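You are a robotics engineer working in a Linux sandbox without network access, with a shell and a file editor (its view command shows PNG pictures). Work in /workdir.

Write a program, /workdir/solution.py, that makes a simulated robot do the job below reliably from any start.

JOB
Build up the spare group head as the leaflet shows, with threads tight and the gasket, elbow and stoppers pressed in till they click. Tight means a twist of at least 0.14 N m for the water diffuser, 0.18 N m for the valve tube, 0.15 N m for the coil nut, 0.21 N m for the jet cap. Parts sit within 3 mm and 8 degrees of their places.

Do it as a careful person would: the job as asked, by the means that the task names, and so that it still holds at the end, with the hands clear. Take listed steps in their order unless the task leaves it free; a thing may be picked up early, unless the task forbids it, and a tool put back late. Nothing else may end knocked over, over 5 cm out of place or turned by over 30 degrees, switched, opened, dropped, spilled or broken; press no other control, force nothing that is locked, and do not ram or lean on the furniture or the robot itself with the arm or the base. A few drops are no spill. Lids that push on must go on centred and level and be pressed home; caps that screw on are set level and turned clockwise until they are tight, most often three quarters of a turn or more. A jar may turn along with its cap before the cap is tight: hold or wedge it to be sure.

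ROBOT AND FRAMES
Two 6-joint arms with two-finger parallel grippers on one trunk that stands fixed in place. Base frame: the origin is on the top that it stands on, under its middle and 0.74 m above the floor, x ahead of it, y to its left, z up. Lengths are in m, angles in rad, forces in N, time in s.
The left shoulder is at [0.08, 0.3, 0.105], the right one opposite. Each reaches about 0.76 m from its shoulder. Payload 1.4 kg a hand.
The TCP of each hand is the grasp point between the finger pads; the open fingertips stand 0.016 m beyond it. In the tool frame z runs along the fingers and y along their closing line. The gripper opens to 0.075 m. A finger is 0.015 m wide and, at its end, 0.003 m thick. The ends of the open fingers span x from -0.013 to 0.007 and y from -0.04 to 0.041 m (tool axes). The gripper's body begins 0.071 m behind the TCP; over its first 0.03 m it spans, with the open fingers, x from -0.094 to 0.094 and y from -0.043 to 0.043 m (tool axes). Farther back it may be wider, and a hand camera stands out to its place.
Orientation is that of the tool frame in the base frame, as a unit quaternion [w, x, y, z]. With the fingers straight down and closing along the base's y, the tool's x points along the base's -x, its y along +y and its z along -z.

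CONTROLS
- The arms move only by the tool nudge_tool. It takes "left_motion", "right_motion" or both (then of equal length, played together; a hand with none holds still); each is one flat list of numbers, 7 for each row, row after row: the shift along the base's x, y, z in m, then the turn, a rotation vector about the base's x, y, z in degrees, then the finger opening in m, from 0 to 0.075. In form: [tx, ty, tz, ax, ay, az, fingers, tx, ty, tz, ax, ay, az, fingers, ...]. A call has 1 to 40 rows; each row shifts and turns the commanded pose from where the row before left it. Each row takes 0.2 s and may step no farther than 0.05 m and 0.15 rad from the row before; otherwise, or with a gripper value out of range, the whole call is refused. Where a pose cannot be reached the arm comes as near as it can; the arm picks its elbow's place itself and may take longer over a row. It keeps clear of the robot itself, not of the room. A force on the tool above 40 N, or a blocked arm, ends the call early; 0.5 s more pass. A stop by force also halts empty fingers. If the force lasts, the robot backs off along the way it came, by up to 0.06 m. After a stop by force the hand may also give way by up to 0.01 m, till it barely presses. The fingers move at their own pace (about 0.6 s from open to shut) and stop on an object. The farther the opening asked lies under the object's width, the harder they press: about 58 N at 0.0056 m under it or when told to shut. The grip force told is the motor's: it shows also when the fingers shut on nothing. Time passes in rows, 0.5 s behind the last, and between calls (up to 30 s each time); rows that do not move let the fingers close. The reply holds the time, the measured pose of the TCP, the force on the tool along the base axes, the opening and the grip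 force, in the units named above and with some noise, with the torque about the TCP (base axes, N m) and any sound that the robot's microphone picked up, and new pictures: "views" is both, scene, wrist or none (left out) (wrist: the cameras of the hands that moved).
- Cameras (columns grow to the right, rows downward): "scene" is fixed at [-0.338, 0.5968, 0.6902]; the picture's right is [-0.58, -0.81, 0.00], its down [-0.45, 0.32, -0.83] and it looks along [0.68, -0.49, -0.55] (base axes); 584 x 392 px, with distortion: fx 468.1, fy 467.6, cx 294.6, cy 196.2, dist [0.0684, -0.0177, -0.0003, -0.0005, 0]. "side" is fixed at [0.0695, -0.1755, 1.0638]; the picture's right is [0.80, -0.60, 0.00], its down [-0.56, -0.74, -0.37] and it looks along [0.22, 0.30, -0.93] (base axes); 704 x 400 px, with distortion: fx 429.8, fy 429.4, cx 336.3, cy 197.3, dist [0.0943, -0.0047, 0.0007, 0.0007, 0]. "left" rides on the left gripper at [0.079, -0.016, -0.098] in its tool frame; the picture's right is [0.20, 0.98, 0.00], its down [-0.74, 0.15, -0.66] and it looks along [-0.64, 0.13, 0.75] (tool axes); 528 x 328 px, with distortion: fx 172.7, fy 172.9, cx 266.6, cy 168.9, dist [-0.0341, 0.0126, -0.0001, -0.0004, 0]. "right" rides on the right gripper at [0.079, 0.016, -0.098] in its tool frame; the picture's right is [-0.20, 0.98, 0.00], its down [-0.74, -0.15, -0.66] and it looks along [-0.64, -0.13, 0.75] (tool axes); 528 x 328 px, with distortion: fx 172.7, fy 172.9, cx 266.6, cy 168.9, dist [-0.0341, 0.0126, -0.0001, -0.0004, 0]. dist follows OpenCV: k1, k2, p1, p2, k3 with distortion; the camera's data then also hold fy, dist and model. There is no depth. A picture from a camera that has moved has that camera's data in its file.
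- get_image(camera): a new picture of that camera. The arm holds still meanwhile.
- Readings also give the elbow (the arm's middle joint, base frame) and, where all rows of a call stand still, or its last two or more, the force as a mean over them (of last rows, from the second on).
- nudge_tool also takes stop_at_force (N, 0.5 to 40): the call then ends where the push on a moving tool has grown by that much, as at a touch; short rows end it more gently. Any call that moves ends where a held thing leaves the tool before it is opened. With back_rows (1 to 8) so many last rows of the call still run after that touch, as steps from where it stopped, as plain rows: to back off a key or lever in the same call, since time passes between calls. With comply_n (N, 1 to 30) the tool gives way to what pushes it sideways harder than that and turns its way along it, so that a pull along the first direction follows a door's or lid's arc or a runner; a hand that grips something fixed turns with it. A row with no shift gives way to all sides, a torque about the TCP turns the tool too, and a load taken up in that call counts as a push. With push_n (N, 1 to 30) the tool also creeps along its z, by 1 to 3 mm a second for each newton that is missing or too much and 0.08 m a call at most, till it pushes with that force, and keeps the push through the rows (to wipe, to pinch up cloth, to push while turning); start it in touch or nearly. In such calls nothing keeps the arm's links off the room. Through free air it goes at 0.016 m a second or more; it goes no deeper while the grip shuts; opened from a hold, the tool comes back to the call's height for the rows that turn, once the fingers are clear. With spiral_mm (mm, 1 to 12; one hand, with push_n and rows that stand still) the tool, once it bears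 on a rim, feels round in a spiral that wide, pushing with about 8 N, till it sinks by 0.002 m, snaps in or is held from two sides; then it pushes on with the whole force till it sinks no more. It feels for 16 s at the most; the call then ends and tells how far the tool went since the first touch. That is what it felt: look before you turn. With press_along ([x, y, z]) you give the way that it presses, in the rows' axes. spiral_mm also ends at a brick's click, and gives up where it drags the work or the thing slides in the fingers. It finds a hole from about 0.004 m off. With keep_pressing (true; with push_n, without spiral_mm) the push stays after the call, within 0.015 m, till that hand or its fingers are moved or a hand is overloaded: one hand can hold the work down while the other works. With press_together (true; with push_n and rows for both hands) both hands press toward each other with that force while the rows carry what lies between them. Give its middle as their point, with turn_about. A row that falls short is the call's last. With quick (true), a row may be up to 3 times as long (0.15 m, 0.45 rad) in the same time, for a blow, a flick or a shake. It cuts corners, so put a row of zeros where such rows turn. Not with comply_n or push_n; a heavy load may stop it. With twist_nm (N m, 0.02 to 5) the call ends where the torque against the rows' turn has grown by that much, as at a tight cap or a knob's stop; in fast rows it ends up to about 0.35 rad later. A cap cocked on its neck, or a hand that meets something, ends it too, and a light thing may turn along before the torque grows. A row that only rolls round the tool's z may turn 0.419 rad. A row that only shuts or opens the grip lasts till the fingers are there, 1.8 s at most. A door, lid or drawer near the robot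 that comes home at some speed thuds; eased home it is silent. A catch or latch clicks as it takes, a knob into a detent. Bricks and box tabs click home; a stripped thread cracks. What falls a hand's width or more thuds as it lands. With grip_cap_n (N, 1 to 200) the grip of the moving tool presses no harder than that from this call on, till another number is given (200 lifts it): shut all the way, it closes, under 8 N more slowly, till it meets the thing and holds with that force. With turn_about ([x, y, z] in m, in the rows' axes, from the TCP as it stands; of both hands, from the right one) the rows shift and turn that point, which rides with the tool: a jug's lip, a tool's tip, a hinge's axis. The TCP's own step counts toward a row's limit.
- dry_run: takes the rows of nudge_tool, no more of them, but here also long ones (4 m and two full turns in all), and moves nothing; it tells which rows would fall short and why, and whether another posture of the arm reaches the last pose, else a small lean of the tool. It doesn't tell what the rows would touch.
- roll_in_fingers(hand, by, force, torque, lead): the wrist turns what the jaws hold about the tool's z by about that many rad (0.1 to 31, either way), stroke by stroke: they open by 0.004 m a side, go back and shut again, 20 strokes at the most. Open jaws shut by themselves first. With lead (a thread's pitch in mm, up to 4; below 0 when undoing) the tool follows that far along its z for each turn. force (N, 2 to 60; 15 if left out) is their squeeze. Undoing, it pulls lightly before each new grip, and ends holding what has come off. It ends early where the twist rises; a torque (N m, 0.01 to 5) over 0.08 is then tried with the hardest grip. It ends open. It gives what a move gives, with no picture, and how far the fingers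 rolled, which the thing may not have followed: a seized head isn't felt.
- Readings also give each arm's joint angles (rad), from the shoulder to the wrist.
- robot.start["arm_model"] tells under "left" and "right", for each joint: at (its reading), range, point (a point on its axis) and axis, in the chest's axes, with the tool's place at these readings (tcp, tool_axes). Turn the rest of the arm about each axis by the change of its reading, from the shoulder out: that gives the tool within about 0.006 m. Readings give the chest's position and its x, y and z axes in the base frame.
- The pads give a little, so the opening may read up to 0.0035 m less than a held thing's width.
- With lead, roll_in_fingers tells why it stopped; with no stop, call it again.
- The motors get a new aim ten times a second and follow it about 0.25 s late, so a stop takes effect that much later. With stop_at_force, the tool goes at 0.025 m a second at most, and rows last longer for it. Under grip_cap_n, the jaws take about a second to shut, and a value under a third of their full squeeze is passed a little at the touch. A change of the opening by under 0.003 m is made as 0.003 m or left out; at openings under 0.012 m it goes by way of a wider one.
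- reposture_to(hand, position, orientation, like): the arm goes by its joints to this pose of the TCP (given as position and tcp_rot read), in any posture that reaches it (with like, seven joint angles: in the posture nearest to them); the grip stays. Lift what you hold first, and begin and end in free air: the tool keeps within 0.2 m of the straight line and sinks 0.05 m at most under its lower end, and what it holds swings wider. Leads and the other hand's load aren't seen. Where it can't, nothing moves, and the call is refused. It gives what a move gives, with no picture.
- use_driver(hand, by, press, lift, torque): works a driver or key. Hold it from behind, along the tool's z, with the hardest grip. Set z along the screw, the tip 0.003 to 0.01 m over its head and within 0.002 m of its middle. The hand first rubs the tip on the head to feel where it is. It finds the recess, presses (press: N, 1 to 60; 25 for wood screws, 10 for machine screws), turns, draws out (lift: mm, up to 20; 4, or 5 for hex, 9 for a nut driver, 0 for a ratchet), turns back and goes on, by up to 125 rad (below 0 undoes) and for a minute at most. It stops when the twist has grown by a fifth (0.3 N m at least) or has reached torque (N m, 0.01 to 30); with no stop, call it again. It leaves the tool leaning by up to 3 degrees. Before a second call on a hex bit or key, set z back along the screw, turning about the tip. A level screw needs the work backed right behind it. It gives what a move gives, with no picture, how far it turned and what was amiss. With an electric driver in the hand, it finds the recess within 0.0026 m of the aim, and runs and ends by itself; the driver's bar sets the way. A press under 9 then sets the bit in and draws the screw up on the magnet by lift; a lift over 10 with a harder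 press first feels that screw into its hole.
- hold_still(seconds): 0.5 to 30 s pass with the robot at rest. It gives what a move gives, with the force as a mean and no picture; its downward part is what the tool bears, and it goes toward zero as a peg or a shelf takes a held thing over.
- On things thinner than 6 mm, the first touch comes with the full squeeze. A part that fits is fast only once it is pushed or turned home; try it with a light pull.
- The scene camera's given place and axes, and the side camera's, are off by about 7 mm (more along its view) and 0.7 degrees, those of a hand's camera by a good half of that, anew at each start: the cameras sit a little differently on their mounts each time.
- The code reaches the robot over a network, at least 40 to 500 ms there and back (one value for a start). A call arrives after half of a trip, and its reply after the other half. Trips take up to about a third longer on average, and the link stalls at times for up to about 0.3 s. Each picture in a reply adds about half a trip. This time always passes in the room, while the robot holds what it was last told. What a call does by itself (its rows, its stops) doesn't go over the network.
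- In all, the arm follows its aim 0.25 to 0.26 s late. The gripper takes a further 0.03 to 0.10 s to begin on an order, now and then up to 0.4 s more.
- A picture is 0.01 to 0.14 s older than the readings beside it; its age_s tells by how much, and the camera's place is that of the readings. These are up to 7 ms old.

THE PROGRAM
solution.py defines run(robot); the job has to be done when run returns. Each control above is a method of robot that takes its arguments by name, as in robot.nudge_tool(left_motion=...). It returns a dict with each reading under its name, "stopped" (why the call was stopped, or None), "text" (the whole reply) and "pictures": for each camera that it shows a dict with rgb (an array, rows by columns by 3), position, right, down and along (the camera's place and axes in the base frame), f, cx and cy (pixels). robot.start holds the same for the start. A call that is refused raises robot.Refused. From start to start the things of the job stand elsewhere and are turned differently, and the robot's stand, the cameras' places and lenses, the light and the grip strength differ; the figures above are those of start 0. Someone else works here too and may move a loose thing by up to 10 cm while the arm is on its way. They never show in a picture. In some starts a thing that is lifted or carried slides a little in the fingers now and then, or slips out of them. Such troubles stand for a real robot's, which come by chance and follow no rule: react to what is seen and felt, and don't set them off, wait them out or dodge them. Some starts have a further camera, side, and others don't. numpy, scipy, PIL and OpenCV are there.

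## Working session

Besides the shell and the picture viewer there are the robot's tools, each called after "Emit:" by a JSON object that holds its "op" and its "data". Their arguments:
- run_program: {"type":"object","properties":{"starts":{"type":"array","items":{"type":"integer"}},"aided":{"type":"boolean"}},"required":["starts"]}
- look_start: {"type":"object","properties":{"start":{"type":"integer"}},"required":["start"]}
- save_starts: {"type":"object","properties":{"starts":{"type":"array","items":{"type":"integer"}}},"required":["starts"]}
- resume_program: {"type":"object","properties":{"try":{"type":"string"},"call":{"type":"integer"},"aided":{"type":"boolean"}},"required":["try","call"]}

Start 0 reads:
clock: 0.0
left_position: [0.397, 0.2973, 0.1288]
left_tcp_rot: [-0.005, 0.0, 1.0, 0.001]
left_wrist_force: [0.0, -0.4, 0.0]
left_wrist_torque: [-0.02, 0.02, 0.0]
left_width: 0.075
left_grasp_force: 0.1
left_joint angles: [0.007, 0.44, 0.0, 1.272, 1.44, 1.573, 0.007]
left_elbow: [0.1928, 0.2989, 0.3439]
right_position: [0.3978, -0.2977, 0.1293]
right_tcp_rot: [-0.004, 0.0, 1.0, 0.004]
right_wrist_force: [0.2, 0.2, 0.4]
right_wrist_torque: [-0.01, 0.03, -0.02]
right_width: 0.075
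right_grasp_force: 0.1
right_joint angles: [0.002, 0.442, 0.0, 1.269, 1.44, 1.562, 0.002]
right_elbow: [0.1928, -0.2999, 0.3438]
chest position: [-0.0001, 0.0002, 0.1051]
chest axes: [[1.0, 0.0, 0.0], [0.0, 1.0, 0.0], [0.0, 0.0, 1.0]]
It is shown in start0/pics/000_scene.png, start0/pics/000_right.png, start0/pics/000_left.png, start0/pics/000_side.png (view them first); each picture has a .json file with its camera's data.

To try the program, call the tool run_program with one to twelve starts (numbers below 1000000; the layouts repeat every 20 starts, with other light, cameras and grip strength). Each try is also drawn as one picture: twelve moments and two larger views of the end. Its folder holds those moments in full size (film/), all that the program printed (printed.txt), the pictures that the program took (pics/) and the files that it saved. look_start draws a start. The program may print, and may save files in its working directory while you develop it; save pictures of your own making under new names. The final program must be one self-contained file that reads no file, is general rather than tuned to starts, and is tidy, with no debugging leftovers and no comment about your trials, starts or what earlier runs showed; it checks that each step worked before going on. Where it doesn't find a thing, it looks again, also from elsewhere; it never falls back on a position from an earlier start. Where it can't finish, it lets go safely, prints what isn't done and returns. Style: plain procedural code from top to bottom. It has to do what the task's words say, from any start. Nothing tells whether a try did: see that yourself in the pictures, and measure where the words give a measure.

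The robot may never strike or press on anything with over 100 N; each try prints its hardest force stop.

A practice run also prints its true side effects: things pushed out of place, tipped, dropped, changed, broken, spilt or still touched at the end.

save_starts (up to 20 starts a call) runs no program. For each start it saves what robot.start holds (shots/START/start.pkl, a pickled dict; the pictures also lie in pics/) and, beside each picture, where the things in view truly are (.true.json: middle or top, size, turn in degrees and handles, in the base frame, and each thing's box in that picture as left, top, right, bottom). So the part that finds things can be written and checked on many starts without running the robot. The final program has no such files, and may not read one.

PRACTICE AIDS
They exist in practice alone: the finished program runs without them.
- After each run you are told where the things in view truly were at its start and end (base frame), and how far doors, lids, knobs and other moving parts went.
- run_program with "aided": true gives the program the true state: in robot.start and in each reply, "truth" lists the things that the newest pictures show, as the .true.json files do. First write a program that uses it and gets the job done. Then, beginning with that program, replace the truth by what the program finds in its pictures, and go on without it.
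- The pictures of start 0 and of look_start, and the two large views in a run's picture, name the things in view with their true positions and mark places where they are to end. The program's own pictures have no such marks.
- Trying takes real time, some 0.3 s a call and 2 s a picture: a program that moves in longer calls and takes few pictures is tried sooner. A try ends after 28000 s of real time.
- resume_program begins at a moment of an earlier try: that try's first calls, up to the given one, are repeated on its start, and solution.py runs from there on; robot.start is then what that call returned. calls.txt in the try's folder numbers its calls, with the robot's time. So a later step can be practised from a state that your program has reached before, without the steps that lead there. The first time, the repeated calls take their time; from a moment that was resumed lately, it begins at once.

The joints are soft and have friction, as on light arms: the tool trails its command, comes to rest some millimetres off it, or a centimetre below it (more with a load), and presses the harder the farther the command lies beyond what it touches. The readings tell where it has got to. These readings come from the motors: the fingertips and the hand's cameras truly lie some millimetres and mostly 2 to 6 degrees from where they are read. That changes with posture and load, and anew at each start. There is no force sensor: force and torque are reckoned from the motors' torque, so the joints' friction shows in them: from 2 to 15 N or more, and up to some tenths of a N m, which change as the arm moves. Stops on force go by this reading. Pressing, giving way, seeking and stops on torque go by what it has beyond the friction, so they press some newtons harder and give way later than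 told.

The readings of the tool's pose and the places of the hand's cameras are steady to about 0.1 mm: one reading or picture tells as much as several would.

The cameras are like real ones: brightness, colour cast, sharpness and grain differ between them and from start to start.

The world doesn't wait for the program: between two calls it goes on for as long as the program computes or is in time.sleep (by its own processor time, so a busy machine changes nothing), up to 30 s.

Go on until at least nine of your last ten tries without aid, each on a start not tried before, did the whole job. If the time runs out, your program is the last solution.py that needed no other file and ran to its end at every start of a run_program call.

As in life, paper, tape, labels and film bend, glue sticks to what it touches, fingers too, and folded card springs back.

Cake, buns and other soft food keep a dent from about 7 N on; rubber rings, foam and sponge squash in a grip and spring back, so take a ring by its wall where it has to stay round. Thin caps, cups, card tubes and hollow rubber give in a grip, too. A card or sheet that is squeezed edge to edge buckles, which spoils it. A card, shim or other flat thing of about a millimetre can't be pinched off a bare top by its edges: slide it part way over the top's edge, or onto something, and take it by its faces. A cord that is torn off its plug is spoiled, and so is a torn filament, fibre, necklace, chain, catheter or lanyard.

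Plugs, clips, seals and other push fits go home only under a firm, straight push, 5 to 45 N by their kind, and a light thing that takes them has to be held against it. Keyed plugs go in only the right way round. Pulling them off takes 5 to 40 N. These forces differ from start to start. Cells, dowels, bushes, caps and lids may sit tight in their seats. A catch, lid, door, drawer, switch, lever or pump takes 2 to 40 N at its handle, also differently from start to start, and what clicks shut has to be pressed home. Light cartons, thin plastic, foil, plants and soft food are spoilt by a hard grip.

```bash
cd /workdir; ls -laR . | head -50; cat start0/pics/*.json; nproc; free -g
```

```text
.:
total 16
drwxr-xr-x  4 agent agent 4096 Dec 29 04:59 .
drwxr-xr-x 22 root  root  4096 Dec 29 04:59 ..
drwxr-xr-x  2 agent agent 4096 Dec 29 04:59 pics
drwxr-xr-x  3 agent agent 4096 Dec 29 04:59 start0

./pics:
total 8
drwxr-xr-x 2 agent agent 4096 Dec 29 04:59 .
drwxr-xr-x 4 agent agent 4096 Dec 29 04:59 ..

./start0:
total 12
drwxr-xr-x 3 agent agent 4096 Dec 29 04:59 .
drwxr-xr-x 4 agent agent 4096 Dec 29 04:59 ..
drwxr-xr-x 2 agent agent 4096 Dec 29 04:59 pics

./start0/pics:
total 1388
drwxr-xr-x 2 agent agent   4096 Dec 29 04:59 .
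drwxr-xr-x 3 agent agent   4096 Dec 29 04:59 ..
-rw-r--r-- 1 agent agent    278 Jan  1  1970 000_left.json
-rw-r--r-- 1 agent agent 256883 Jan  1  1970 000_left.png
-rw-r--r-- 1 agent agent    280 Jan  1  1970 000_right.json
-rw-r--r-- 1 agent agent 258830 Jan  1  1970 000_right.png
-rw-r--r-- 1 agent agent    278 Jan  1  1970 000_scene.json
-rw-r--r-- 1 agent agent 434698 Jan  1  1970 000_scene.png
-rw-r--r-- 1 agent agent    271 Jan  1  1970 000_side.json
-rw-r--r-- 1 agent agent 437173 Jan  1  1970 000_side.png
{"position": [0.3197, 0.2815, 0.2271], "right": [-0.2026, 0.9792, 0.0036], "down": [0.7452, 0.1518, 0.6493], "along": [0.6352, 0.1343, -0.7605], "f": 172.7, "cx": 266.6, "cy": 168.9, "fy": 172.9, "dist": [-0.0341, 0.0126, -0.0001, -0.0004, 0], "model": "radial", "age_s": 0.037}{"position": [0.3201, -0.2818, 0.2283], "right": [0.2031, 0.9791, 0.0064], "down": [0.7437, -0.1585, 0.6495], "along": [0.6369, -0.1271, -0.7604], "f": 172.7, "cx": 266.6, "cy": 168.9, "fy": 172.9, "dist": [-0.0341, 0.0126, -0.0001, -0.0004, 0], "model": "radial", "age_s": 0.029}{"position": [-0.338, 0.5968, 0.6902], "right": [-0.5813, -0.8137, 0.0], "down": [-0.4477, 0.3199, -0.835], "along": [0.6794, -0.4854, -0.5502], "f": 468.1, "cx": 294.6, "cy": 196.2, "fy": 467.6, "dist": [0.0684, -0.0177, -0.0003, -0.0005, 0], "model": "radial", "age_s": 0.026}{"position": [0.0695, -0.1755, 1.0638], "right": [0.8, -0.6, 0.0], "down": [-0.5563, -0.7418, -0.3745], "along": [0.2247, 0.2996, -0.9272], "f": 429.8, "cx": 336.3, "cy": 197.3, "fy": 429.4, "dist": [0.0943, -0.0047, 0.0007, 0.0007, 0], "model": "radial", "age_s": 0.041}2
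               total        used        free      shared  buff/cache   available
Mem:               3           0           3           0           0           3
Swap:              0           0           0
```

View /workdir/start0/pics/000_scene.png

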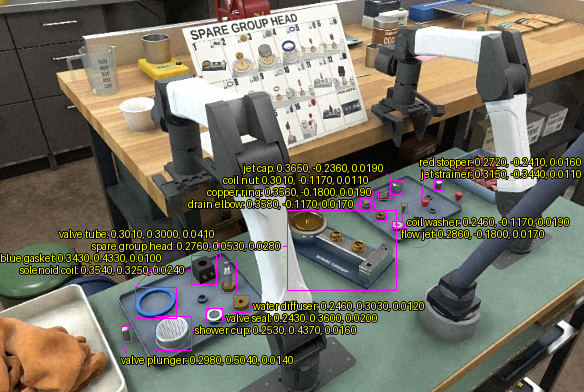

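View /workdir/start0/pics/000_side.png

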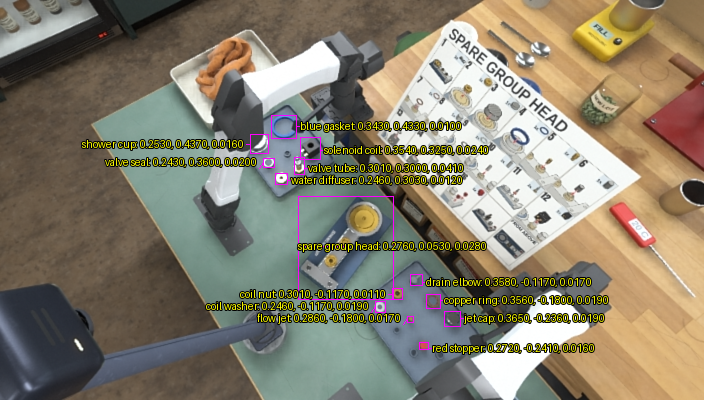

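View /workdir/start0/pics/000_left.png

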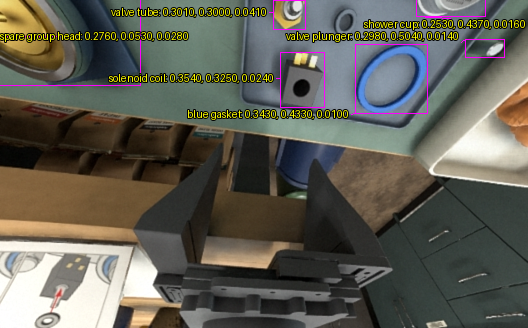

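View /workdir/start0/pics/000_right.png

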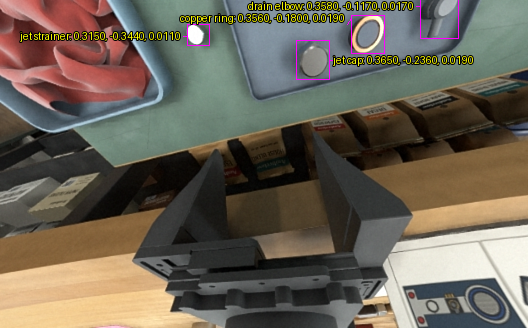

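Emit:
{"op": "save_starts", "data": {"starts": [0,1,2,3,4,5,6,7,8,9,10,11,12,13,14,15,16,17,18,19]}}

```text
shots/0: start.pkl, pics/000_scene.true.json, pics/000_right.true.json, pics/000_left.true.json, pics/000_side.true.json
shots/1: start.pkl, pics/000_scene.true.json, pics/000_right.true.json, pics/000_left.true.json, pics/000_side.true.json
shots/2: start.pkl, pics/000_scene.true.json, pics/000_right.true.json, pics/000_left.true.json, pics/000_side.true.json
shots/3: start.pkl, pics/000_scene.true.json, pics/000_right.true.json, pics/000_left.true.json, pics/000_side.true.json
shots/4: start.pkl, pics/000_scene.true.json, pics/000_right.true.json, pics/000_left.true.json, pics/000_side.true.json
shots/5: start.pkl, pics/000_scene.true.json, pics/000_right.true.json, pics/000_left.true.json, pics/000_side.true.json
shots/6: start.pkl, pics/000_scene.true.json, pics/000_right.true.json, pics/000_left.true.json, pics/000_side.true.json
shots/7: start.pkl, pics/000_scene.true.json, pics/000_right.true.json, pics/000_left.true.json, pics/000_side.true.json
shots/8: start.pkl, pics/000_scene.true.json, pics/000_right.true.json, pics/000_left.true.json, pics/000_side.true.json
shots/9: start.pkl, pics/000_scene.true.json, pics/000_right.true.json, pics/000_left.true.json, pics/000_side.true.json
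shots/10: start.pkl, pics/000_scene.true.json, pics/000_right.true.json, pics/000_left.true.json, pics/000_side.true.json
shots/11: start.pkl, pics/000_scene.true.json, pics/000_right.true.json, pics/000_left.true.json, pics/000_side.true.json
shots/12: start.pkl, pics/000_scene.true.json, pics/000_right.true.json, pics/000_left.true.json, pics/000_side.true.json
shots/13: start.pkl, pics/000_scene.true.json, pics/000_right.true.json, pics/000_left.true.json, pics/000_side.true.json
shots/14: start.pkl, pics/000_scene.true.json, pics/000_right.true.json, pics/000_left.true.json, pics/000_side.true.json
shots/15: start.pkl, pics/000_scene.true.json, pics/000_right.true.json, pics/000_left.true.json, pics/000_side.true.json
shots/16: start.pkl, pics/000_scene.true.json, pics/000_right.true.json, pics/000_left.true.json, pics/000_side.true.json
shots/17: start.pkl, pics/000_scene.true.json, pics/000_right.true.json, pics/000_left.true.json, pics/000_side.true.json
shots/18: start.pkl, pics/000_scene.true.json, pics/000_right.true.json, pics/000_left.true.json, pics/000_side.true.json
shots/19: start.pkl, pics/000_scene.true.json, pics/000_right.true.json, pics/000_left.true.json, pics/000_side.true.json
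```

```bash
cd /workdir; ls -la shots/0 shots/0/pics; cat shots/0/pics/000_scene.true.json; echo; python3 -c "
import pickle
s=pickle.load(open('shots/0/start.pkl','rb'))
for k,v in s.items():
    if k!='pictures': print(k,':',v)
for k,v in s['pictures'].items(): print(k,{a:(b if a!='rgb' else b.shape) for a,b in v.items()})
"; python3 -V; pip list 2>/dev/null
```

```text
shots/0:
total 2528
drwxr-xr-x  3 agent agent    4096 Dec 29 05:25 .
drwxr-xr-x 22 agent agent    4096 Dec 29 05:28 ..
drwxr-xr-x  2 agent agent    4096 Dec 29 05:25 pics
-rw-r--r--  1 agent agent 2576191 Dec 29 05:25 start.pkl

shots/0/pics:
total 1380
drwxr-xr-x 2 agent agent   4096 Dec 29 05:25 .
drwxr-xr-x 3 agent agent   4096 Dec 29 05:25 ..
-rw-r--r-- 1 agent agent    278 Jan  1  1970 000_left.json
-rw-r--r-- 1 agent agent 253858 Jan  1  1970 000_left.png
-rw-r--r-- 1 agent agent   2476 Jan  1  1970 000_left.true.json
-rw-r--r-- 1 agent agent    280 Jan  1  1970 000_right.json
-rw-r--r-- 1 agent agent 261486 Jan  1  1970 000_right.png
-rw-r--r-- 1 agent agent   2420 Jan  1  1970 000_right.true.json
-rw-r--r-- 1 agent agent    278 Jan  1  1970 000_scene.json
-rw-r--r-- 1 agent agent 423933 Jan  1  1970 000_scene.png
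-rw-r--r-- 1 agent agent   2776 Jan  1  1970 000_scene.true.json
-rw-r--r-- 1 agent agent    271 Jan  1  1970 000_side.json
-rw-r--r-- 1 agent agent 426679 Jan  1  1970 000_side.png
-rw-r--r-- 1 agent agent   2718 Jan  1  1970 000_side.true.json
{"time_s": 0.0, "things": [{"name": "spare group head", "centre": [0.276, 0.053, 0.028], "size": [0.25, 0.116, 0.056], "yaw": -164.0, "tilt": 0, "foot_top_z": [0.0, 0.056], "box": [287, 210, 396, 290]}, {"name": "shower cup", "centre": [0.253, 0.437, 0.016], "size": [0.06, 0.06, 0.02], "yaw": -90.0, "tilt": 0, "foot_top_z": [0.006, 0.026], "box": [155, 316, 191, 350]}, {"name": "valve seal", "centre": [0.243, 0.36, 0.02], "size": [0.028, 0.028, 0.003], "yaw": -90.0, "tilt": 0, "foot_top_z": [0.018, 0.021], "box": [206, 308, 222, 321]}, {"name": "valve plunger", "centre": [0.298, 0.504, 0.014], "size": [0.011, 0.011, 0.028], "yaw": 43.0, "tilt": 0, "foot_top_z": [0.0, 0.028], "box": [121, 326, 131, 341]}, {"name": "solenoid coil", "centre": [0.354, 0.325, 0.024], "size": [0.034, 0.046, 0.036], "yaw": -90.0, "tilt": 0, "foot_top_z": [0.006, 0.042], "box": [191, 255, 216, 284]}, {"name": "coil washer", "centre": [0.246, -0.117, 0.019], "size": [0.024, 0.024, 0.002], "yaw": -90.0, "tilt": 0, "foot_top_z": [0.018, 0.02], "box": [392, 221, 403, 228]}, {"name": "flow jet", "centre": [0.286, -0.18, 0.017], "size": [0.012, 0.012, 0.022], "yaw": 25.0, "tilt": 0, "foot_top_z": [0.006, 0.028], "box": [401, 203, 407, 213]}, {"name": "jet strainer", "centre": [0.315, -0.344, 0.011], "size": [0.016, 0.016, 0.022], "yaw": 28.0, "tilt": 0, "foot_top_z": [0.0, 0.022], "box": [434, 180, 443, 190]}, {"name": "copper ring", "centre": [0.356, -0.18, 0.019], "size": [0.03, 0.03, 0.002], "yaw": -90.0, "tilt": 0, "foot_top_z": [0.018, 0.02], "box": [378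, 191, 390, 199]}, {"name": "water diffuser", "centre": [0.246, 0.303, 0.012], "size": [0.03, 0.03, 0.012], "yaw": -90.0, "tilt": 0, "foot_top_z": [0.006, 0.018], "box": [233, 295, 249, 312]}, {"name": "blue gasket", "centre": [0.343, 0.433, 0.01], "size": [0.073, 0.073, 0.008], "yaw": -90.0, "tilt": 0, "foot_top_z": [0.006, 0.015], "box": [135, 287, 176, 318]}, {"name": "valve tube", "centre": [0.301, 0.3, 0.041], "size": [0.027, 0.027, 0.069], "yaw": -90.0, "tilt": 0, "foot_top_z": [0.006, 0.075], "box": [221, 261, 236, 293]}, {"name": "coil nut", "centre": [0.301, -0.117, 0.011], "size": [0.025, 0.025, 0.01], "yaw": -90.0, "tilt": 0, "foot_top_z": [0.006, 0.016], "box": [375, 211, 386, 220]}, {"name": "drain elbow", "centre": [0.358, -0.117, 0.017], "size": [0.017, 0.03, 0.021], "yaw": -90.0, "tilt": 0, "foot_top_z": [0.006, 0.027], "box": [360, 198, 370, 210]}, {"name": "jet cap", "centre": [0.365, -0.236, 0.019], "size": [0.029, 0.033, 0.026], "yaw": 144.0, "tilt": 0, "foot_top_z": [0.006, 0.032], "box": [390, 180, 403, 194]}, {"name": "red stopper", "centre": [0.272, -0.241, 0.016], "size": [0.017, 0.017, 0.02], "yaw": -131.0, "tilt": 0, "foot_top_z": [0.006, 0.026], "box": [421, 199, 429, 207]}]}
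stopped : None
text : clock: 0.0
left_position: [0.397, 0.2973, 0.1288]
left_tcp_rot: [-0.005, 0.0, 1.0, 0.001]
left_wrist_force: [0.0, -0.4, 0.0]
left_wrist_torque: [-0.02, 0.02, 0.0]
left_width: 0.075
left_grasp_force: 0.1
left_joint angles: [0.007, 0.44, 0.0, 1.272, 1.44, 1.573, 0.007]
left_elbow: [0.1928, 0.2989, 0.3439]
right_position: [0.3978, -0.2977, 0.1293]
right_tcp_rot: [-0.004, 0.0, 1.0, 0.004]
right_wrist_force: [0.2, 0.2, 0.4]
right_wrist_torque: [-0.01, 0.03, -0.02]
right_width: 0.075
right_grasp_force: 0.1
right_joint angles: [0.002, 0.442, 0.0, 1.269, 1.44, 1.562, 0.002]
right_elbow: [0.1928, -0.2999, 0.3438]
chest position: [-0.0001, 0.0002, 0.1051]
chest axes: [[1.0, 0.0, 0.0], [0.0, 1.0, 0.0], [0.0, 0.0, 1.0]]
clock : 0.0
left_position : [0.397, 0.2973, 0.1288]
left_tcp_rot : [-0.005, 0.0, 1.0, 0.001]
left_wrist_force : [0.0, -0.4, 0.0]
left_wrist_torque : [-0.02, 0.02, 0.0]
left_width : 0.075
left_grasp_force : 0.1
left_joint angles : [0.007, 0.44, 0.0, 1.272, 1.44, 1.573, 0.007]
left_elbow : [0.1928, 0.2989, 0.3439]
right_position : [0.3978, -0.2977, 0.1293]
right_tcp_rot : [-0.004, 0.0, 1.0, 0.004]
right_wrist_force : [0.2, 0.2, 0.4]
right_wrist_torque : [-0.01, 0.03, -0.02]
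right_width : 0.075
right_grasp_force : 0.1
right_joint angles : [0.002, 0.442, 0.0, 1.269, 1.44, 1.562, 0.002]
right_elbow : [0.1928, -0.2999, 0.3438]
chest position : [-0.0001, 0.0002, 0.1051]
chest axes : [[1.0, 0.0, 0.0], [0.0, 1.0, 0.0], [0.0, 0.0, 1.0]]
arm_model : {'left': {'at': [0.0075, 0.4407, 0.0, 1.27165, 1.43937, 1.57184, 0.0075], 'range': [[-2.58309, 3.01942], [-1.53589, 2.05949], [0.0, 0.0], [0.03491, 3.05433], [-1.53589, 1.53589], [0.03491, 3.10669], [-2.05949, 2.05949]], 'point': [[0.06, 0.3, -0.0409], [0.08, 0.2998, 0.0], [0.08, 0.2998, 0.0], [0.1926, 0.299, 0.2388], [0.4436, 0.2971, 0.2636], [0.4824, 0.2968, 0.1892], [0.4425, 0.2971, 0.1543]], 'axis': [[0.0, 0.0, -1.0], [0.0076, 1.0, 0.0], [0.0, 0.0, 0.0], [0.0076, 1.0, 0.0], [0.0076, 1.0, 0.0], [0.9999, -0.0076, -0.0101], [0.0101, -0.0011, 0.9999]], 'slides': [False, False, False, False, False, False, False], 'tcp': [0.3972, 0.2973, 0.0238], 'tool_axes': [[-1.0, 0.0001, 0.0101], [0.0001, 1.0, 0.0011], [-0.0101, 0.0011, -0.9999]]}, 'right': {'at': [0.00244, 0.44087, 0.0, 1.26798, 1.44025, 1.56277, 0.00262], 'range': [[-2.58309, 3.01942], [-1.53589, 2.05949], [0.0, 0.0], [0.03491, 3.05433], [-1.53589, 1.53589], [0.03491, 3.10669], [-2.05949, 2.05949]], 'point': [[0.06, -0.3, -0.0409], [0.08, -0.2999, 0.0], [0.08, -0.2999, 0.0], [0.1927, -0.2996, 0.2388], [0.4436, -0.299, 0.2645], [0.4825, -0.2989, 0.1902], [0.4428, -0.2988, 0.1552]], 'axis': [[0.0, 0.0, 1.0], [-0.0025, 1.0, 0.0], [0.0, 0.0, 0.0], [-0.0025, 1.0, 0.0], [-0.0025, 1.0, 0.0], [-1.0, -0.0025, 0.0076], [-0.0076, 0.0079, -0.9999]], 'slides': [False, False, False, False, False, False, False], 'tcp': [0.3978, -0.2977, 0.0245], 'tool_axes': [[-1.0, 0.0001, 0.0076], [0.0002, 1.0, 0.0079], [-0.0076, 0.0079, -0.9999]]}}
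scene {'position': array([-0.338 ,  0.5968,  0.6902]), 'right': array([-0.5813, -0.8137,  0.    ]), 'down': array([-0.4477,  0.3199, -0.835 ]), 'along': array([ 0.6794, -0.4854, -0.5502]), 'f': 468.1, 'cx': 294.6, 'cy': 196.2, 'fy': 467.6, 'dist': array([ 0.0684, -0.0177, -0.0003, -0.0005,  0.    ]), 'model': 'radial', 'age_s': 0.026, 'rgb': (392, 584, 3)}
right {'position': array([ 0.3201, -0.2818,  0.2283]), 'right': array([0.2031, 0.9791, 0.0064]), 'down': array([ 0.7437, -0.1585,  0.6495]), 'along': array([ 0.6369, -0.1271, -0.7604]), 'f': 172.7, 'cx': 266.6, 'cy': 168.9, 'fy': 172.9, 'dist': array([-0.0341,  0.0126, -0.0001, -0.0004,  0.    ]), 'model': 'radial', 'age_s': 0.029, 'rgb': (328, 528, 3)}
left {'position': array([0.3197, 0.2815, 0.2271]), 'right': array([-0.2026,  0.9792,  0.0036]), 'down': array([0.7452, 0.1518, 0.6493]), 'along': array([ 0.6352,  0.1343, -0.7605]), 'f': 172.7, 'cx': 266.6, 'cy': 168.9, 'fy': 172.9, 'dist': array([-0.0341,  0.0126, -0.0001, -0.0004,  0.    ]), 'model': 'radial', 'age_s': 0.037, 'rgb': (328, 528, 3)}
side {'position': array([ 0.0695, -0.1755,  1.0638]), 'right': array([ 0.8, -0.6,  0. ]), 'down': array([-0.5563, -0.7418, -0.3745]), 'along': array([ 0.2247,  0.2996, -0.9272]), 'f': 429.8, 'cx': 336.3, 'cy': 197.3, 'fy': 429.4, 'dist': array([ 0.0943, -0.0047,  0.0007,  0.0007,  0.    ]), 'model': 'radial', 'age_s': 0.041, 'rgb': (400, 704, 3)}
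Python 3.13.15
```

```bash
cd /workdir; python3 -c "
import cv2,numpy,scipy,PIL
print(cv2.__version__,numpy.__version__,scipy.__version__,PIL.__version__)
import importlib
for m in ['torch','sklearn','matplotlib','numba','skimage','mujoco']:
    try: importlib.import_module(m); print(m,'ok')
    except Exception as e: print(m,'no')
im=cv2.imread('shots/0/pics/000_scene.png')
a=cv2.resize(im[0:160,170:380],None,fx=6,fy=6,interpolation=cv2.INTER_CUBIC)
cv2.imwrite('/tmp/a.png',a)
im=cv2.imread('shots/0/pics/000_side.png')
a=cv2.resize(im[10:280,380:650],None,fx=4.5,fy=4.5,interpolation=cv2.INTER_CUBIC)
cv2.imwrite('/tmp/b.png',a)
"; which gcc g++ cc
```

```text
4.12.0 2.3.5 1.16.1 12.3.0
torch no
sklearn no
matplotlib no
numba no
skimage no
mujoco okwhich: no gcc in (/usr/local/sbin:/usr/local/bin:/usr/sbin:/usr/bin:/sbin:/bin)
which: no g++ in (/usr/local/sbin:/usr/local/bin:/usr/sbin:/usr/bin:/sbin:/bin)
which: no cc in (/usr/local/sbin:/usr/local/bin:/usr/sbin:/usr/bin:/sbin:/bin)
```

View /tmp/a.png

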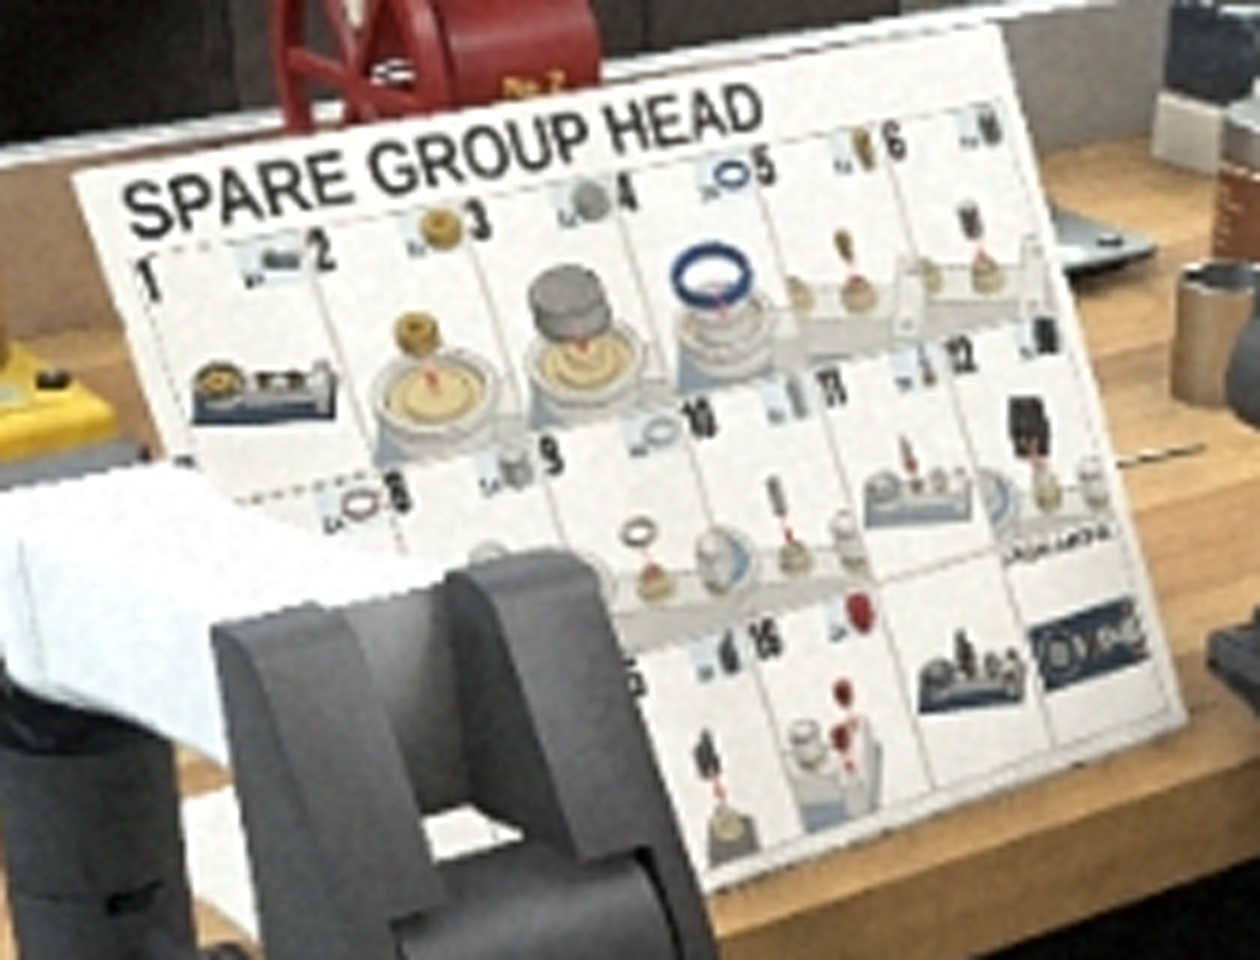

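View /tmp/b.png

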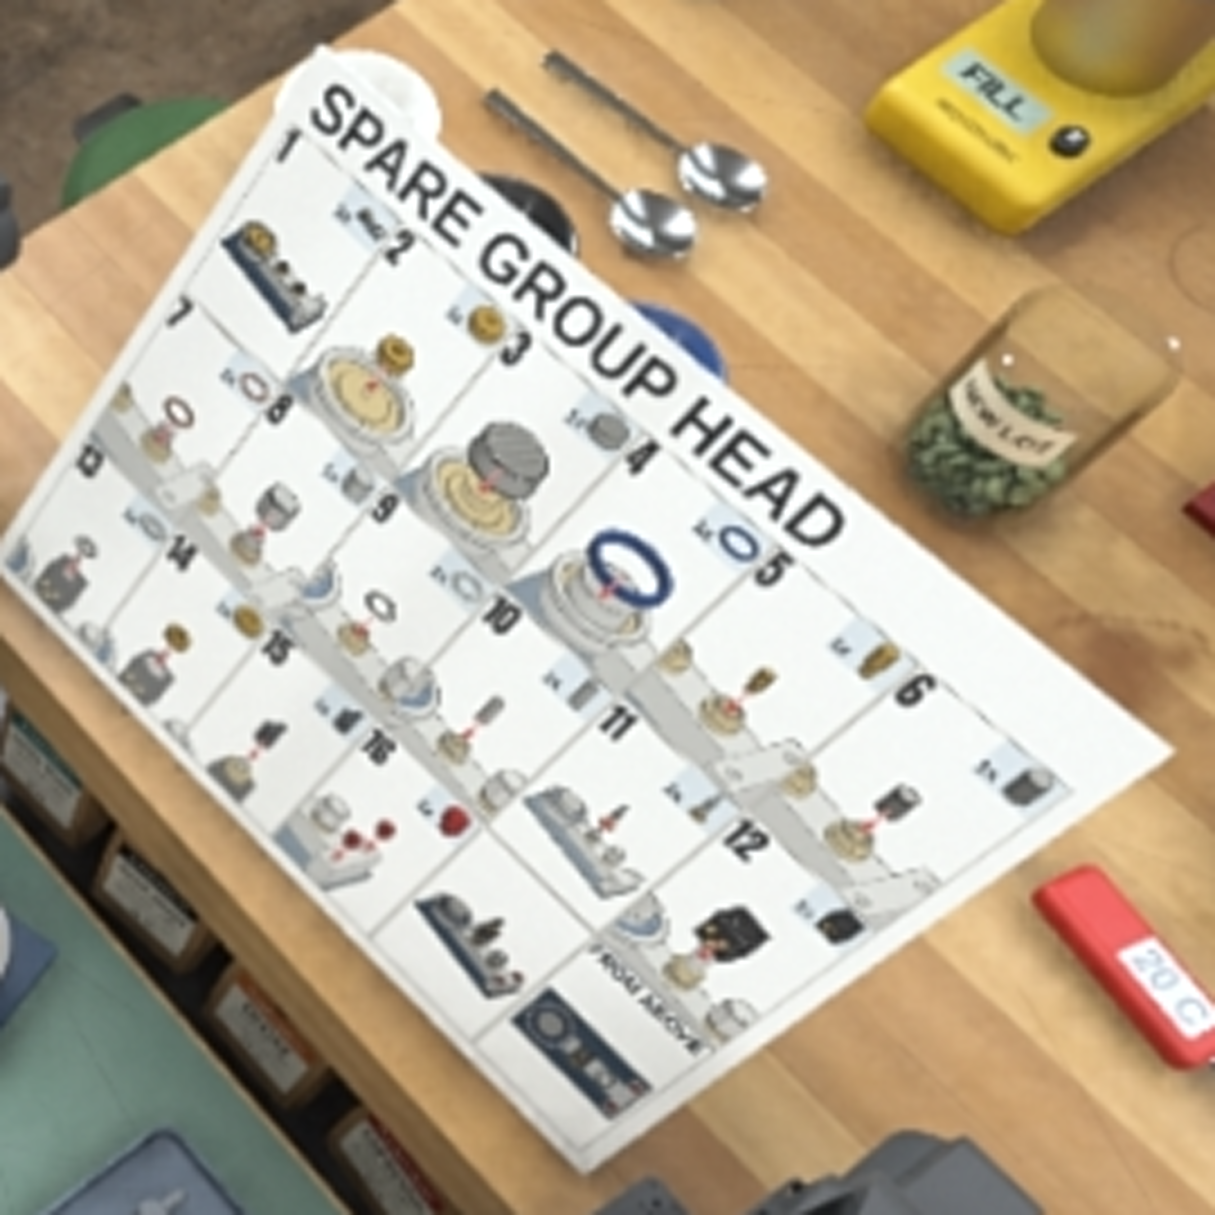

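```bash
cd /workdir; python3 -c "
import json,glob,cv2,numpy as np
for s in range(20):
    T={}
    for f in sorted(glob.glob(f'shots/{s}/pics/*.true.json')):
        for t in json.load(open(f))['things']:
            T[(t['name'],tuple(t['centre']))]=t
    print('START',s)
    if s<4:
      for k in sorted(T): 
        t=T[k]; print('  ',t['name'],t['centre'],t['size'],t['yaw'],t['tilt'],t['foot_top_z'], {a:b for a,b in t.items() if a not in ('name','centre','size','yaw','tilt','foot_top_z','box')})
    else:
      print([ (t['name'],t['centre'],t['yaw']) for t in T.values() if t['name']=='spare group head'], len(T))
ims=[cv2.imread(f'shots/{s}/pics/000_side.png') for s in range(20)]
print([i.shape for i in ims])
ims=[cv2.imread(f'shots/{s}/pics/000_scene.png') for s in range(20)]
print([i.shape for i in ims])
ims=[cv2.imread(f'shots/{s}/pics/000_left.png') for s in range(20)]
print([i.shape for i in ims])
"
```

```text
START 0
   blue gasket [0.343, 0.433, 0.01] [0.073, 0.073, 0.008] -90.0 0 [0.006, 0.015] {}
   coil nut [0.301, -0.117, 0.011] [0.025, 0.025, 0.01] -90.0 0 [0.006, 0.016] {}
   coil washer [0.246, -0.117, 0.019] [0.024, 0.024, 0.002] -90.0 0 [0.018, 0.02] {}
   copper ring [0.356, -0.18, 0.019] [0.03, 0.03, 0.002] -90.0 0 [0.018, 0.02] {}
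   drain elbow [0.358, -0.117, 0.017] [0.017, 0.03, 0.021] -90.0 0 [0.006, 0.027] {}
   flow jet [0.286, -0.18, 0.017] [0.012, 0.012, 0.022] 25.0 0 [0.006, 0.028] {}
   jet cap [0.365, -0.236, 0.019] [0.029, 0.033, 0.026] 144.0 0 [0.006, 0.032] {}
   jet strainer [0.315, -0.344, 0.011] [0.016, 0.016, 0.022] 28.0 0 [0.0, 0.022] {}
   red stopper [0.272, -0.241, 0.016] [0.017, 0.017, 0.02] -131.0 0 [0.006, 0.026] {}
   shower cup [0.253, 0.437, 0.016] [0.06, 0.06, 0.02] -90.0 0 [0.006, 0.026] {}
   solenoid coil [0.354, 0.325, 0.024] [0.034, 0.046, 0.036] -90.0 0 [0.006, 0.042] {}
   spare group head [0.276, 0.053, 0.028] [0.25, 0.116, 0.056] -164.0 0 [0.0, 0.056] {}
   valve plunger [0.298, 0.504, 0.014] [0.011, 0.011, 0.028] 43.0 0 [0.0, 0.028] {}
   valve seal [0.243, 0.36, 0.02] [0.028, 0.028, 0.003] -90.0 0 [0.018, 0.021] {}
   valve tube [0.301, 0.3, 0.041] [0.027, 0.027, 0.069] -90.0 0 [0.006, 0.075] {}
   water diffuser [0.246, 0.303, 0.012] [0.03, 0.03, 0.012] -90.0 0 [0.006, 0.018] {}
START 1
   blue gasket [0.343, 0.333, 0.01] [0.073, 0.073, 0.008] -90.0 0 [0.006, 0.015] {}
   coil nut [0.301, -0.217, 0.011] [0.025, 0.025, 0.01] -90.0 0 [0.006, 0.016] {}
   coil washer [0.246, -0.217, 0.019] [0.024, 0.024, 0.002] -90.0 0 [0.018, 0.02] {}
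   copper ring [0.356, -0.28, 0.019] [0.03, 0.03, 0.002] -90.0 0 [0.018, 0.02] {}
   drain elbow [0.358, -0.217, 0.017] [0.017, 0.03, 0.021] -90.0 0 [0.006, 0.027] {}
   flow jet [0.336, -0.378, 0.017] [0.012, 0.012, 0.022] 26.0 0 [0.006, 0.028] {}
   jet cap [0.307, -0.32, 0.019] [0.029, 0.033, 0.026] -103.0 0 [0.006, 0.032] {}
   jet strainer [0.262, -0.445, 0.011] [0.016, 0.016, 0.022] -147.0 0 [0.0, 0.022] {}
   red stopper [0.233, -0.315, 0.016] [0.017, 0.017, 0.02] 109.0 0 [0.006, 0.026] {}
   shower cup [0.253, 0.337, 0.016] [0.06, 0.06, 0.02] -90.0 0 [0.006, 0.026] {}
   solenoid coil [0.354, 0.225, 0.024] [0.034, 0.046, 0.036] -90.0 0 [0.006, 0.042] {}
   spare group head [0.255, -0.044, 0.028] [0.25, 0.116, 0.056] -27.0 0 [0.0, 0.056] {}
   valve plunger [0.314, 0.407, 0.014] [0.011, 0.011, 0.028] 174.0 0 [0.0, 0.028] {}
   valve seal [0.243, 0.26, 0.02] [0.028, 0.028, 0.003] -90.0 0 [0.018, 0.021] {}
   valve tube [0.301, 0.2, 0.041] [0.027, 0.027, 0.069] -90.0 0 [0.006, 0.075] {}
   water diffuser [0.246, 0.203, 0.012] [0.03, 0.03, 0.012] -90.0 0 [0.006, 0.018] {}
START 2
   blue gasket [0.335, 0.376, 0.01] [0.073, 0.073, 0.008] -87.0 0 [0.006, 0.015] {}
   coil nut [0.301, -0.167, 0.011] [0.025, 0.025, 0.01] -90.0 0 [0.006, 0.016] {}
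   coil washer [0.246, -0.167, 0.019] [0.024, 0.024, 0.002] -90.0 0 [0.018, 0.02] {}
   copper ring [0.356, -0.23, 0.019] [0.03, 0.03, 0.002] -90.0 0 [0.018, 0.02] {}
   drain elbow [0.358, -0.167, 0.017] [0.017, 0.03, 0.021] -90.0 0 [0.006, 0.027] {}
   flow jet [0.285, -0.271, 0.017] [0.012, 0.012, 0.022] 148.0 0 [0.006, 0.028] {}
   jet cap [0.245, -0.339, 0.019] [0.029, 0.033, 0.026] 119.0 0 [0.006, 0.032] {}
   jet strainer [0.301, -0.23, 0.017] [0.016, 0.016, 0.022] -90.0 0 [0.006, 0.028] {}
   red stopper [0.238, -0.254, 0.016] [0.017, 0.017, 0.02] -29.0 0 [0.006, 0.026] {}
   shower cup [0.244, 0.375, 0.016] [0.06, 0.06, 0.02] -87.0 0 [0.006, 0.026] {}
   solenoid coil [0.352, 0.269, 0.024] [0.034, 0.046, 0.036] -87.0 0 [0.006, 0.042] {}
   spare group head [0.297, 0.043, 0.028] [0.25, 0.116, 0.056] 75.0 0 [0.0, 0.056] {}
   valve plunger [0.351, 0.321, 0.02] [0.011, 0.011, 0.028] 59.0 0 [0.006, 0.034] {}
   valve seal [0.239, 0.297, 0.02] [0.028, 0.028, 0.003] -87.0 0 [0.018, 0.021] {}
   valve tube [0.3, 0.241, 0.041] [0.027, 0.027, 0.069] -87.0 0 [0.006, 0.075] {}
   water diffuser [0.245, 0.241, 0.012] [0.03, 0.03, 0.012] -87.0 0 [0.006, 0.018] {}
START 3
   blue gasket [0.343, 0.383, 0.01] [0.073, 0.073, 0.008] -90.0 0 [0.006, 0.015] {}
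   coil nut [0.301, -0.167, 0.011] [0.025, 0.025, 0.01] -90.0 0 [0.006, 0.016] {}
   coil washer [0.246, -0.167, 0.019] [0.024, 0.024, 0.002] -90.0 0 [0.018, 0.02] {}
   copper ring [0.356, -0.23, 0.019] [0.03, 0.03, 0.002] -90.0 0 [0.018, 0.02] {}
   drain elbow [0.358, -0.167, 0.017] [0.017, 0.03, 0.021] -90.0 0 [0.006, 0.027] {}
   flow jet [0.343, -0.391, 0.011] [0.012, 0.012, 0.022] 156.0 0 [0.0, 0.022] {}
   jet cap [0.269, -0.265, 0.019] [0.029, 0.033, 0.026] 82.0 0 [0.006, 0.032] {}
   jet strainer [0.313, -0.296, 0.017] [0.016, 0.016, 0.022] -94.0 0 [0.006, 0.028] {}
   red stopper [0.249, -0.335, 0.016] [0.017, 0.017, 0.02] 177.0 0 [0.006, 0.026] {}
   shower cup [0.253, 0.387, 0.016] [0.06, 0.06, 0.02] -90.0 0 [0.006, 0.026] {}
   solenoid coil [0.354, 0.275, 0.024] [0.034, 0.046, 0.036] -90.0 0 [0.006, 0.042] {}
   spare group head [0.241, 0.018, 0.028] [0.25, 0.116, 0.056] 163.0 0 [0.0, 0.056] {}
   valve plunger [0.313, 0.454, 0.014] [0.011, 0.011, 0.028] 104.0 0 [0.0, 0.028] {}
   valve seal [0.243, 0.31, 0.02] [0.028, 0.028, 0.003] -90.0 0 [0.018, 0.021] {}
   valve tube [0.301, 0.25, 0.041] [0.027, 0.027, 0.069] -90.0 0 [0.006, 0.075] {}
   water diffuser [0.246, 0.253, 0.012] [0.03, 0.03, 0.012] -90.0 0 [0.006, 0.018] {}
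START 4
[('spare group head', [0.275, 0.087, 0.028], 16.0)] 16
START 5
[('spare group head', [0.222, -0.011, 0.028], 14.0)] 16
START 6
[('spare group head', [0.239, 0.019, 0.028], 15.0)] 16
START 7
[('spare group head', [0.261, 0.023, 0.028], -113.0)] 16
START 8
[('spare group head', [0.328, 0.155, 0.028], -67.0)] 16
START 9
[('spare group head', [0.277, 0.125, 0.028], 24.0)] 16
START 10
[('spare group head', [0.257, 0.02, 0.028], 40.0)] 16
START 11
[('spare group head', [0.218, 0.142, 0.028], -6.0)] 16
START 12
[('spare group head', [0.282, 0.146, 0.028], -51.0)] 16
START 13
[('spare group head', [0.237, 0.014, 0.028], -174.0)] 16
START 14
[('spare group head', [0.247, 0.061, 0.028], -173.0)] 16
START 15
[('spare group head', [0.233, 0.05, 0.028], 47.0)] 16
START 16
[('spare group head', [0.243, 0.049, 0.028], 141.0)] 16
START 17
[('spare group head', [0.225, -0.005, 0.028], 0.0)] 16
START 18
[('spare group head', [0.257, 0.017, 0.028], -152.0)] 16
START 19
[('spare group head', [0.223, 0.086, 0.028], 149.0)] 16
[(400, 704, 3), (400, 704, 3), (400, 704, 3), (400, 704, 3), (400, 704, 3), (400, 704, 3), (400, 704, 3), (400, 704, 3), (400, 704, 3), (400, 704, 3), (400, 704, 3), (400, 704, 3), (400, 704, 3), (400, 704, 3), (400, 704, 3), (400, 704, 3), (400, 704, 3), (400, 704, 3), (400, 704, 3), (400, 704, 3)]
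[(392, 584, 3), (392, 584, 3), (392, 584, 3), (392, 584, 3), (392, 584, 3), (392, 584, 3), (392, 584, 3), (392, 584, 3), (392, 584, 3), (392, 584, 3), (392, 584, 3), (392, 584, 3), (392, 584, 3), (392, 584, 3), (392, 584, 3), (392, 584, 3), (392, 584, 3), (392, 584, 3), (392, 584, 3), (392, 584, 3)]
[(328, 528, 3), (328, 528, 3), (328, 528, 3), (328, 528, 3), (328, 528, 3), (328, 528, 3), (328, 528, 3), (328, 528, 3), (328, 528, 3), (328, 528, 3), (328, 528, 3), (328, 528, 3), (328, 528, 3), (328, 528, 3), (328, 528, 3), (328, 528, 3), (328, 528, 3), (328, 528, 3), (328, 528, 3), (328, 528, 3)]
```

```bash
cd /workdir; python3 -c "
import json,glob,cv2,numpy as np
def sheet(name,ss,fn,cols=3):
    ims=[]
    for s in ss:
        i=cv2.imread(f'shots/{s}/pics/000_{name}.png'); cv2.putText(i,str(s),(5,25),0,0.9,(0,255,255),2); ims.append(i)
    rows=[np.hstack(ims[k:k+cols]) for k in range(0,len(ims),cols)]
    cv2.imwrite(fn,np.vstack(rows))
sheet('side',range(0,12),'/tmp/a.png')
sheet('scene',range(0,12),'/tmp/b.png')
"

```

```text
(no output)
```

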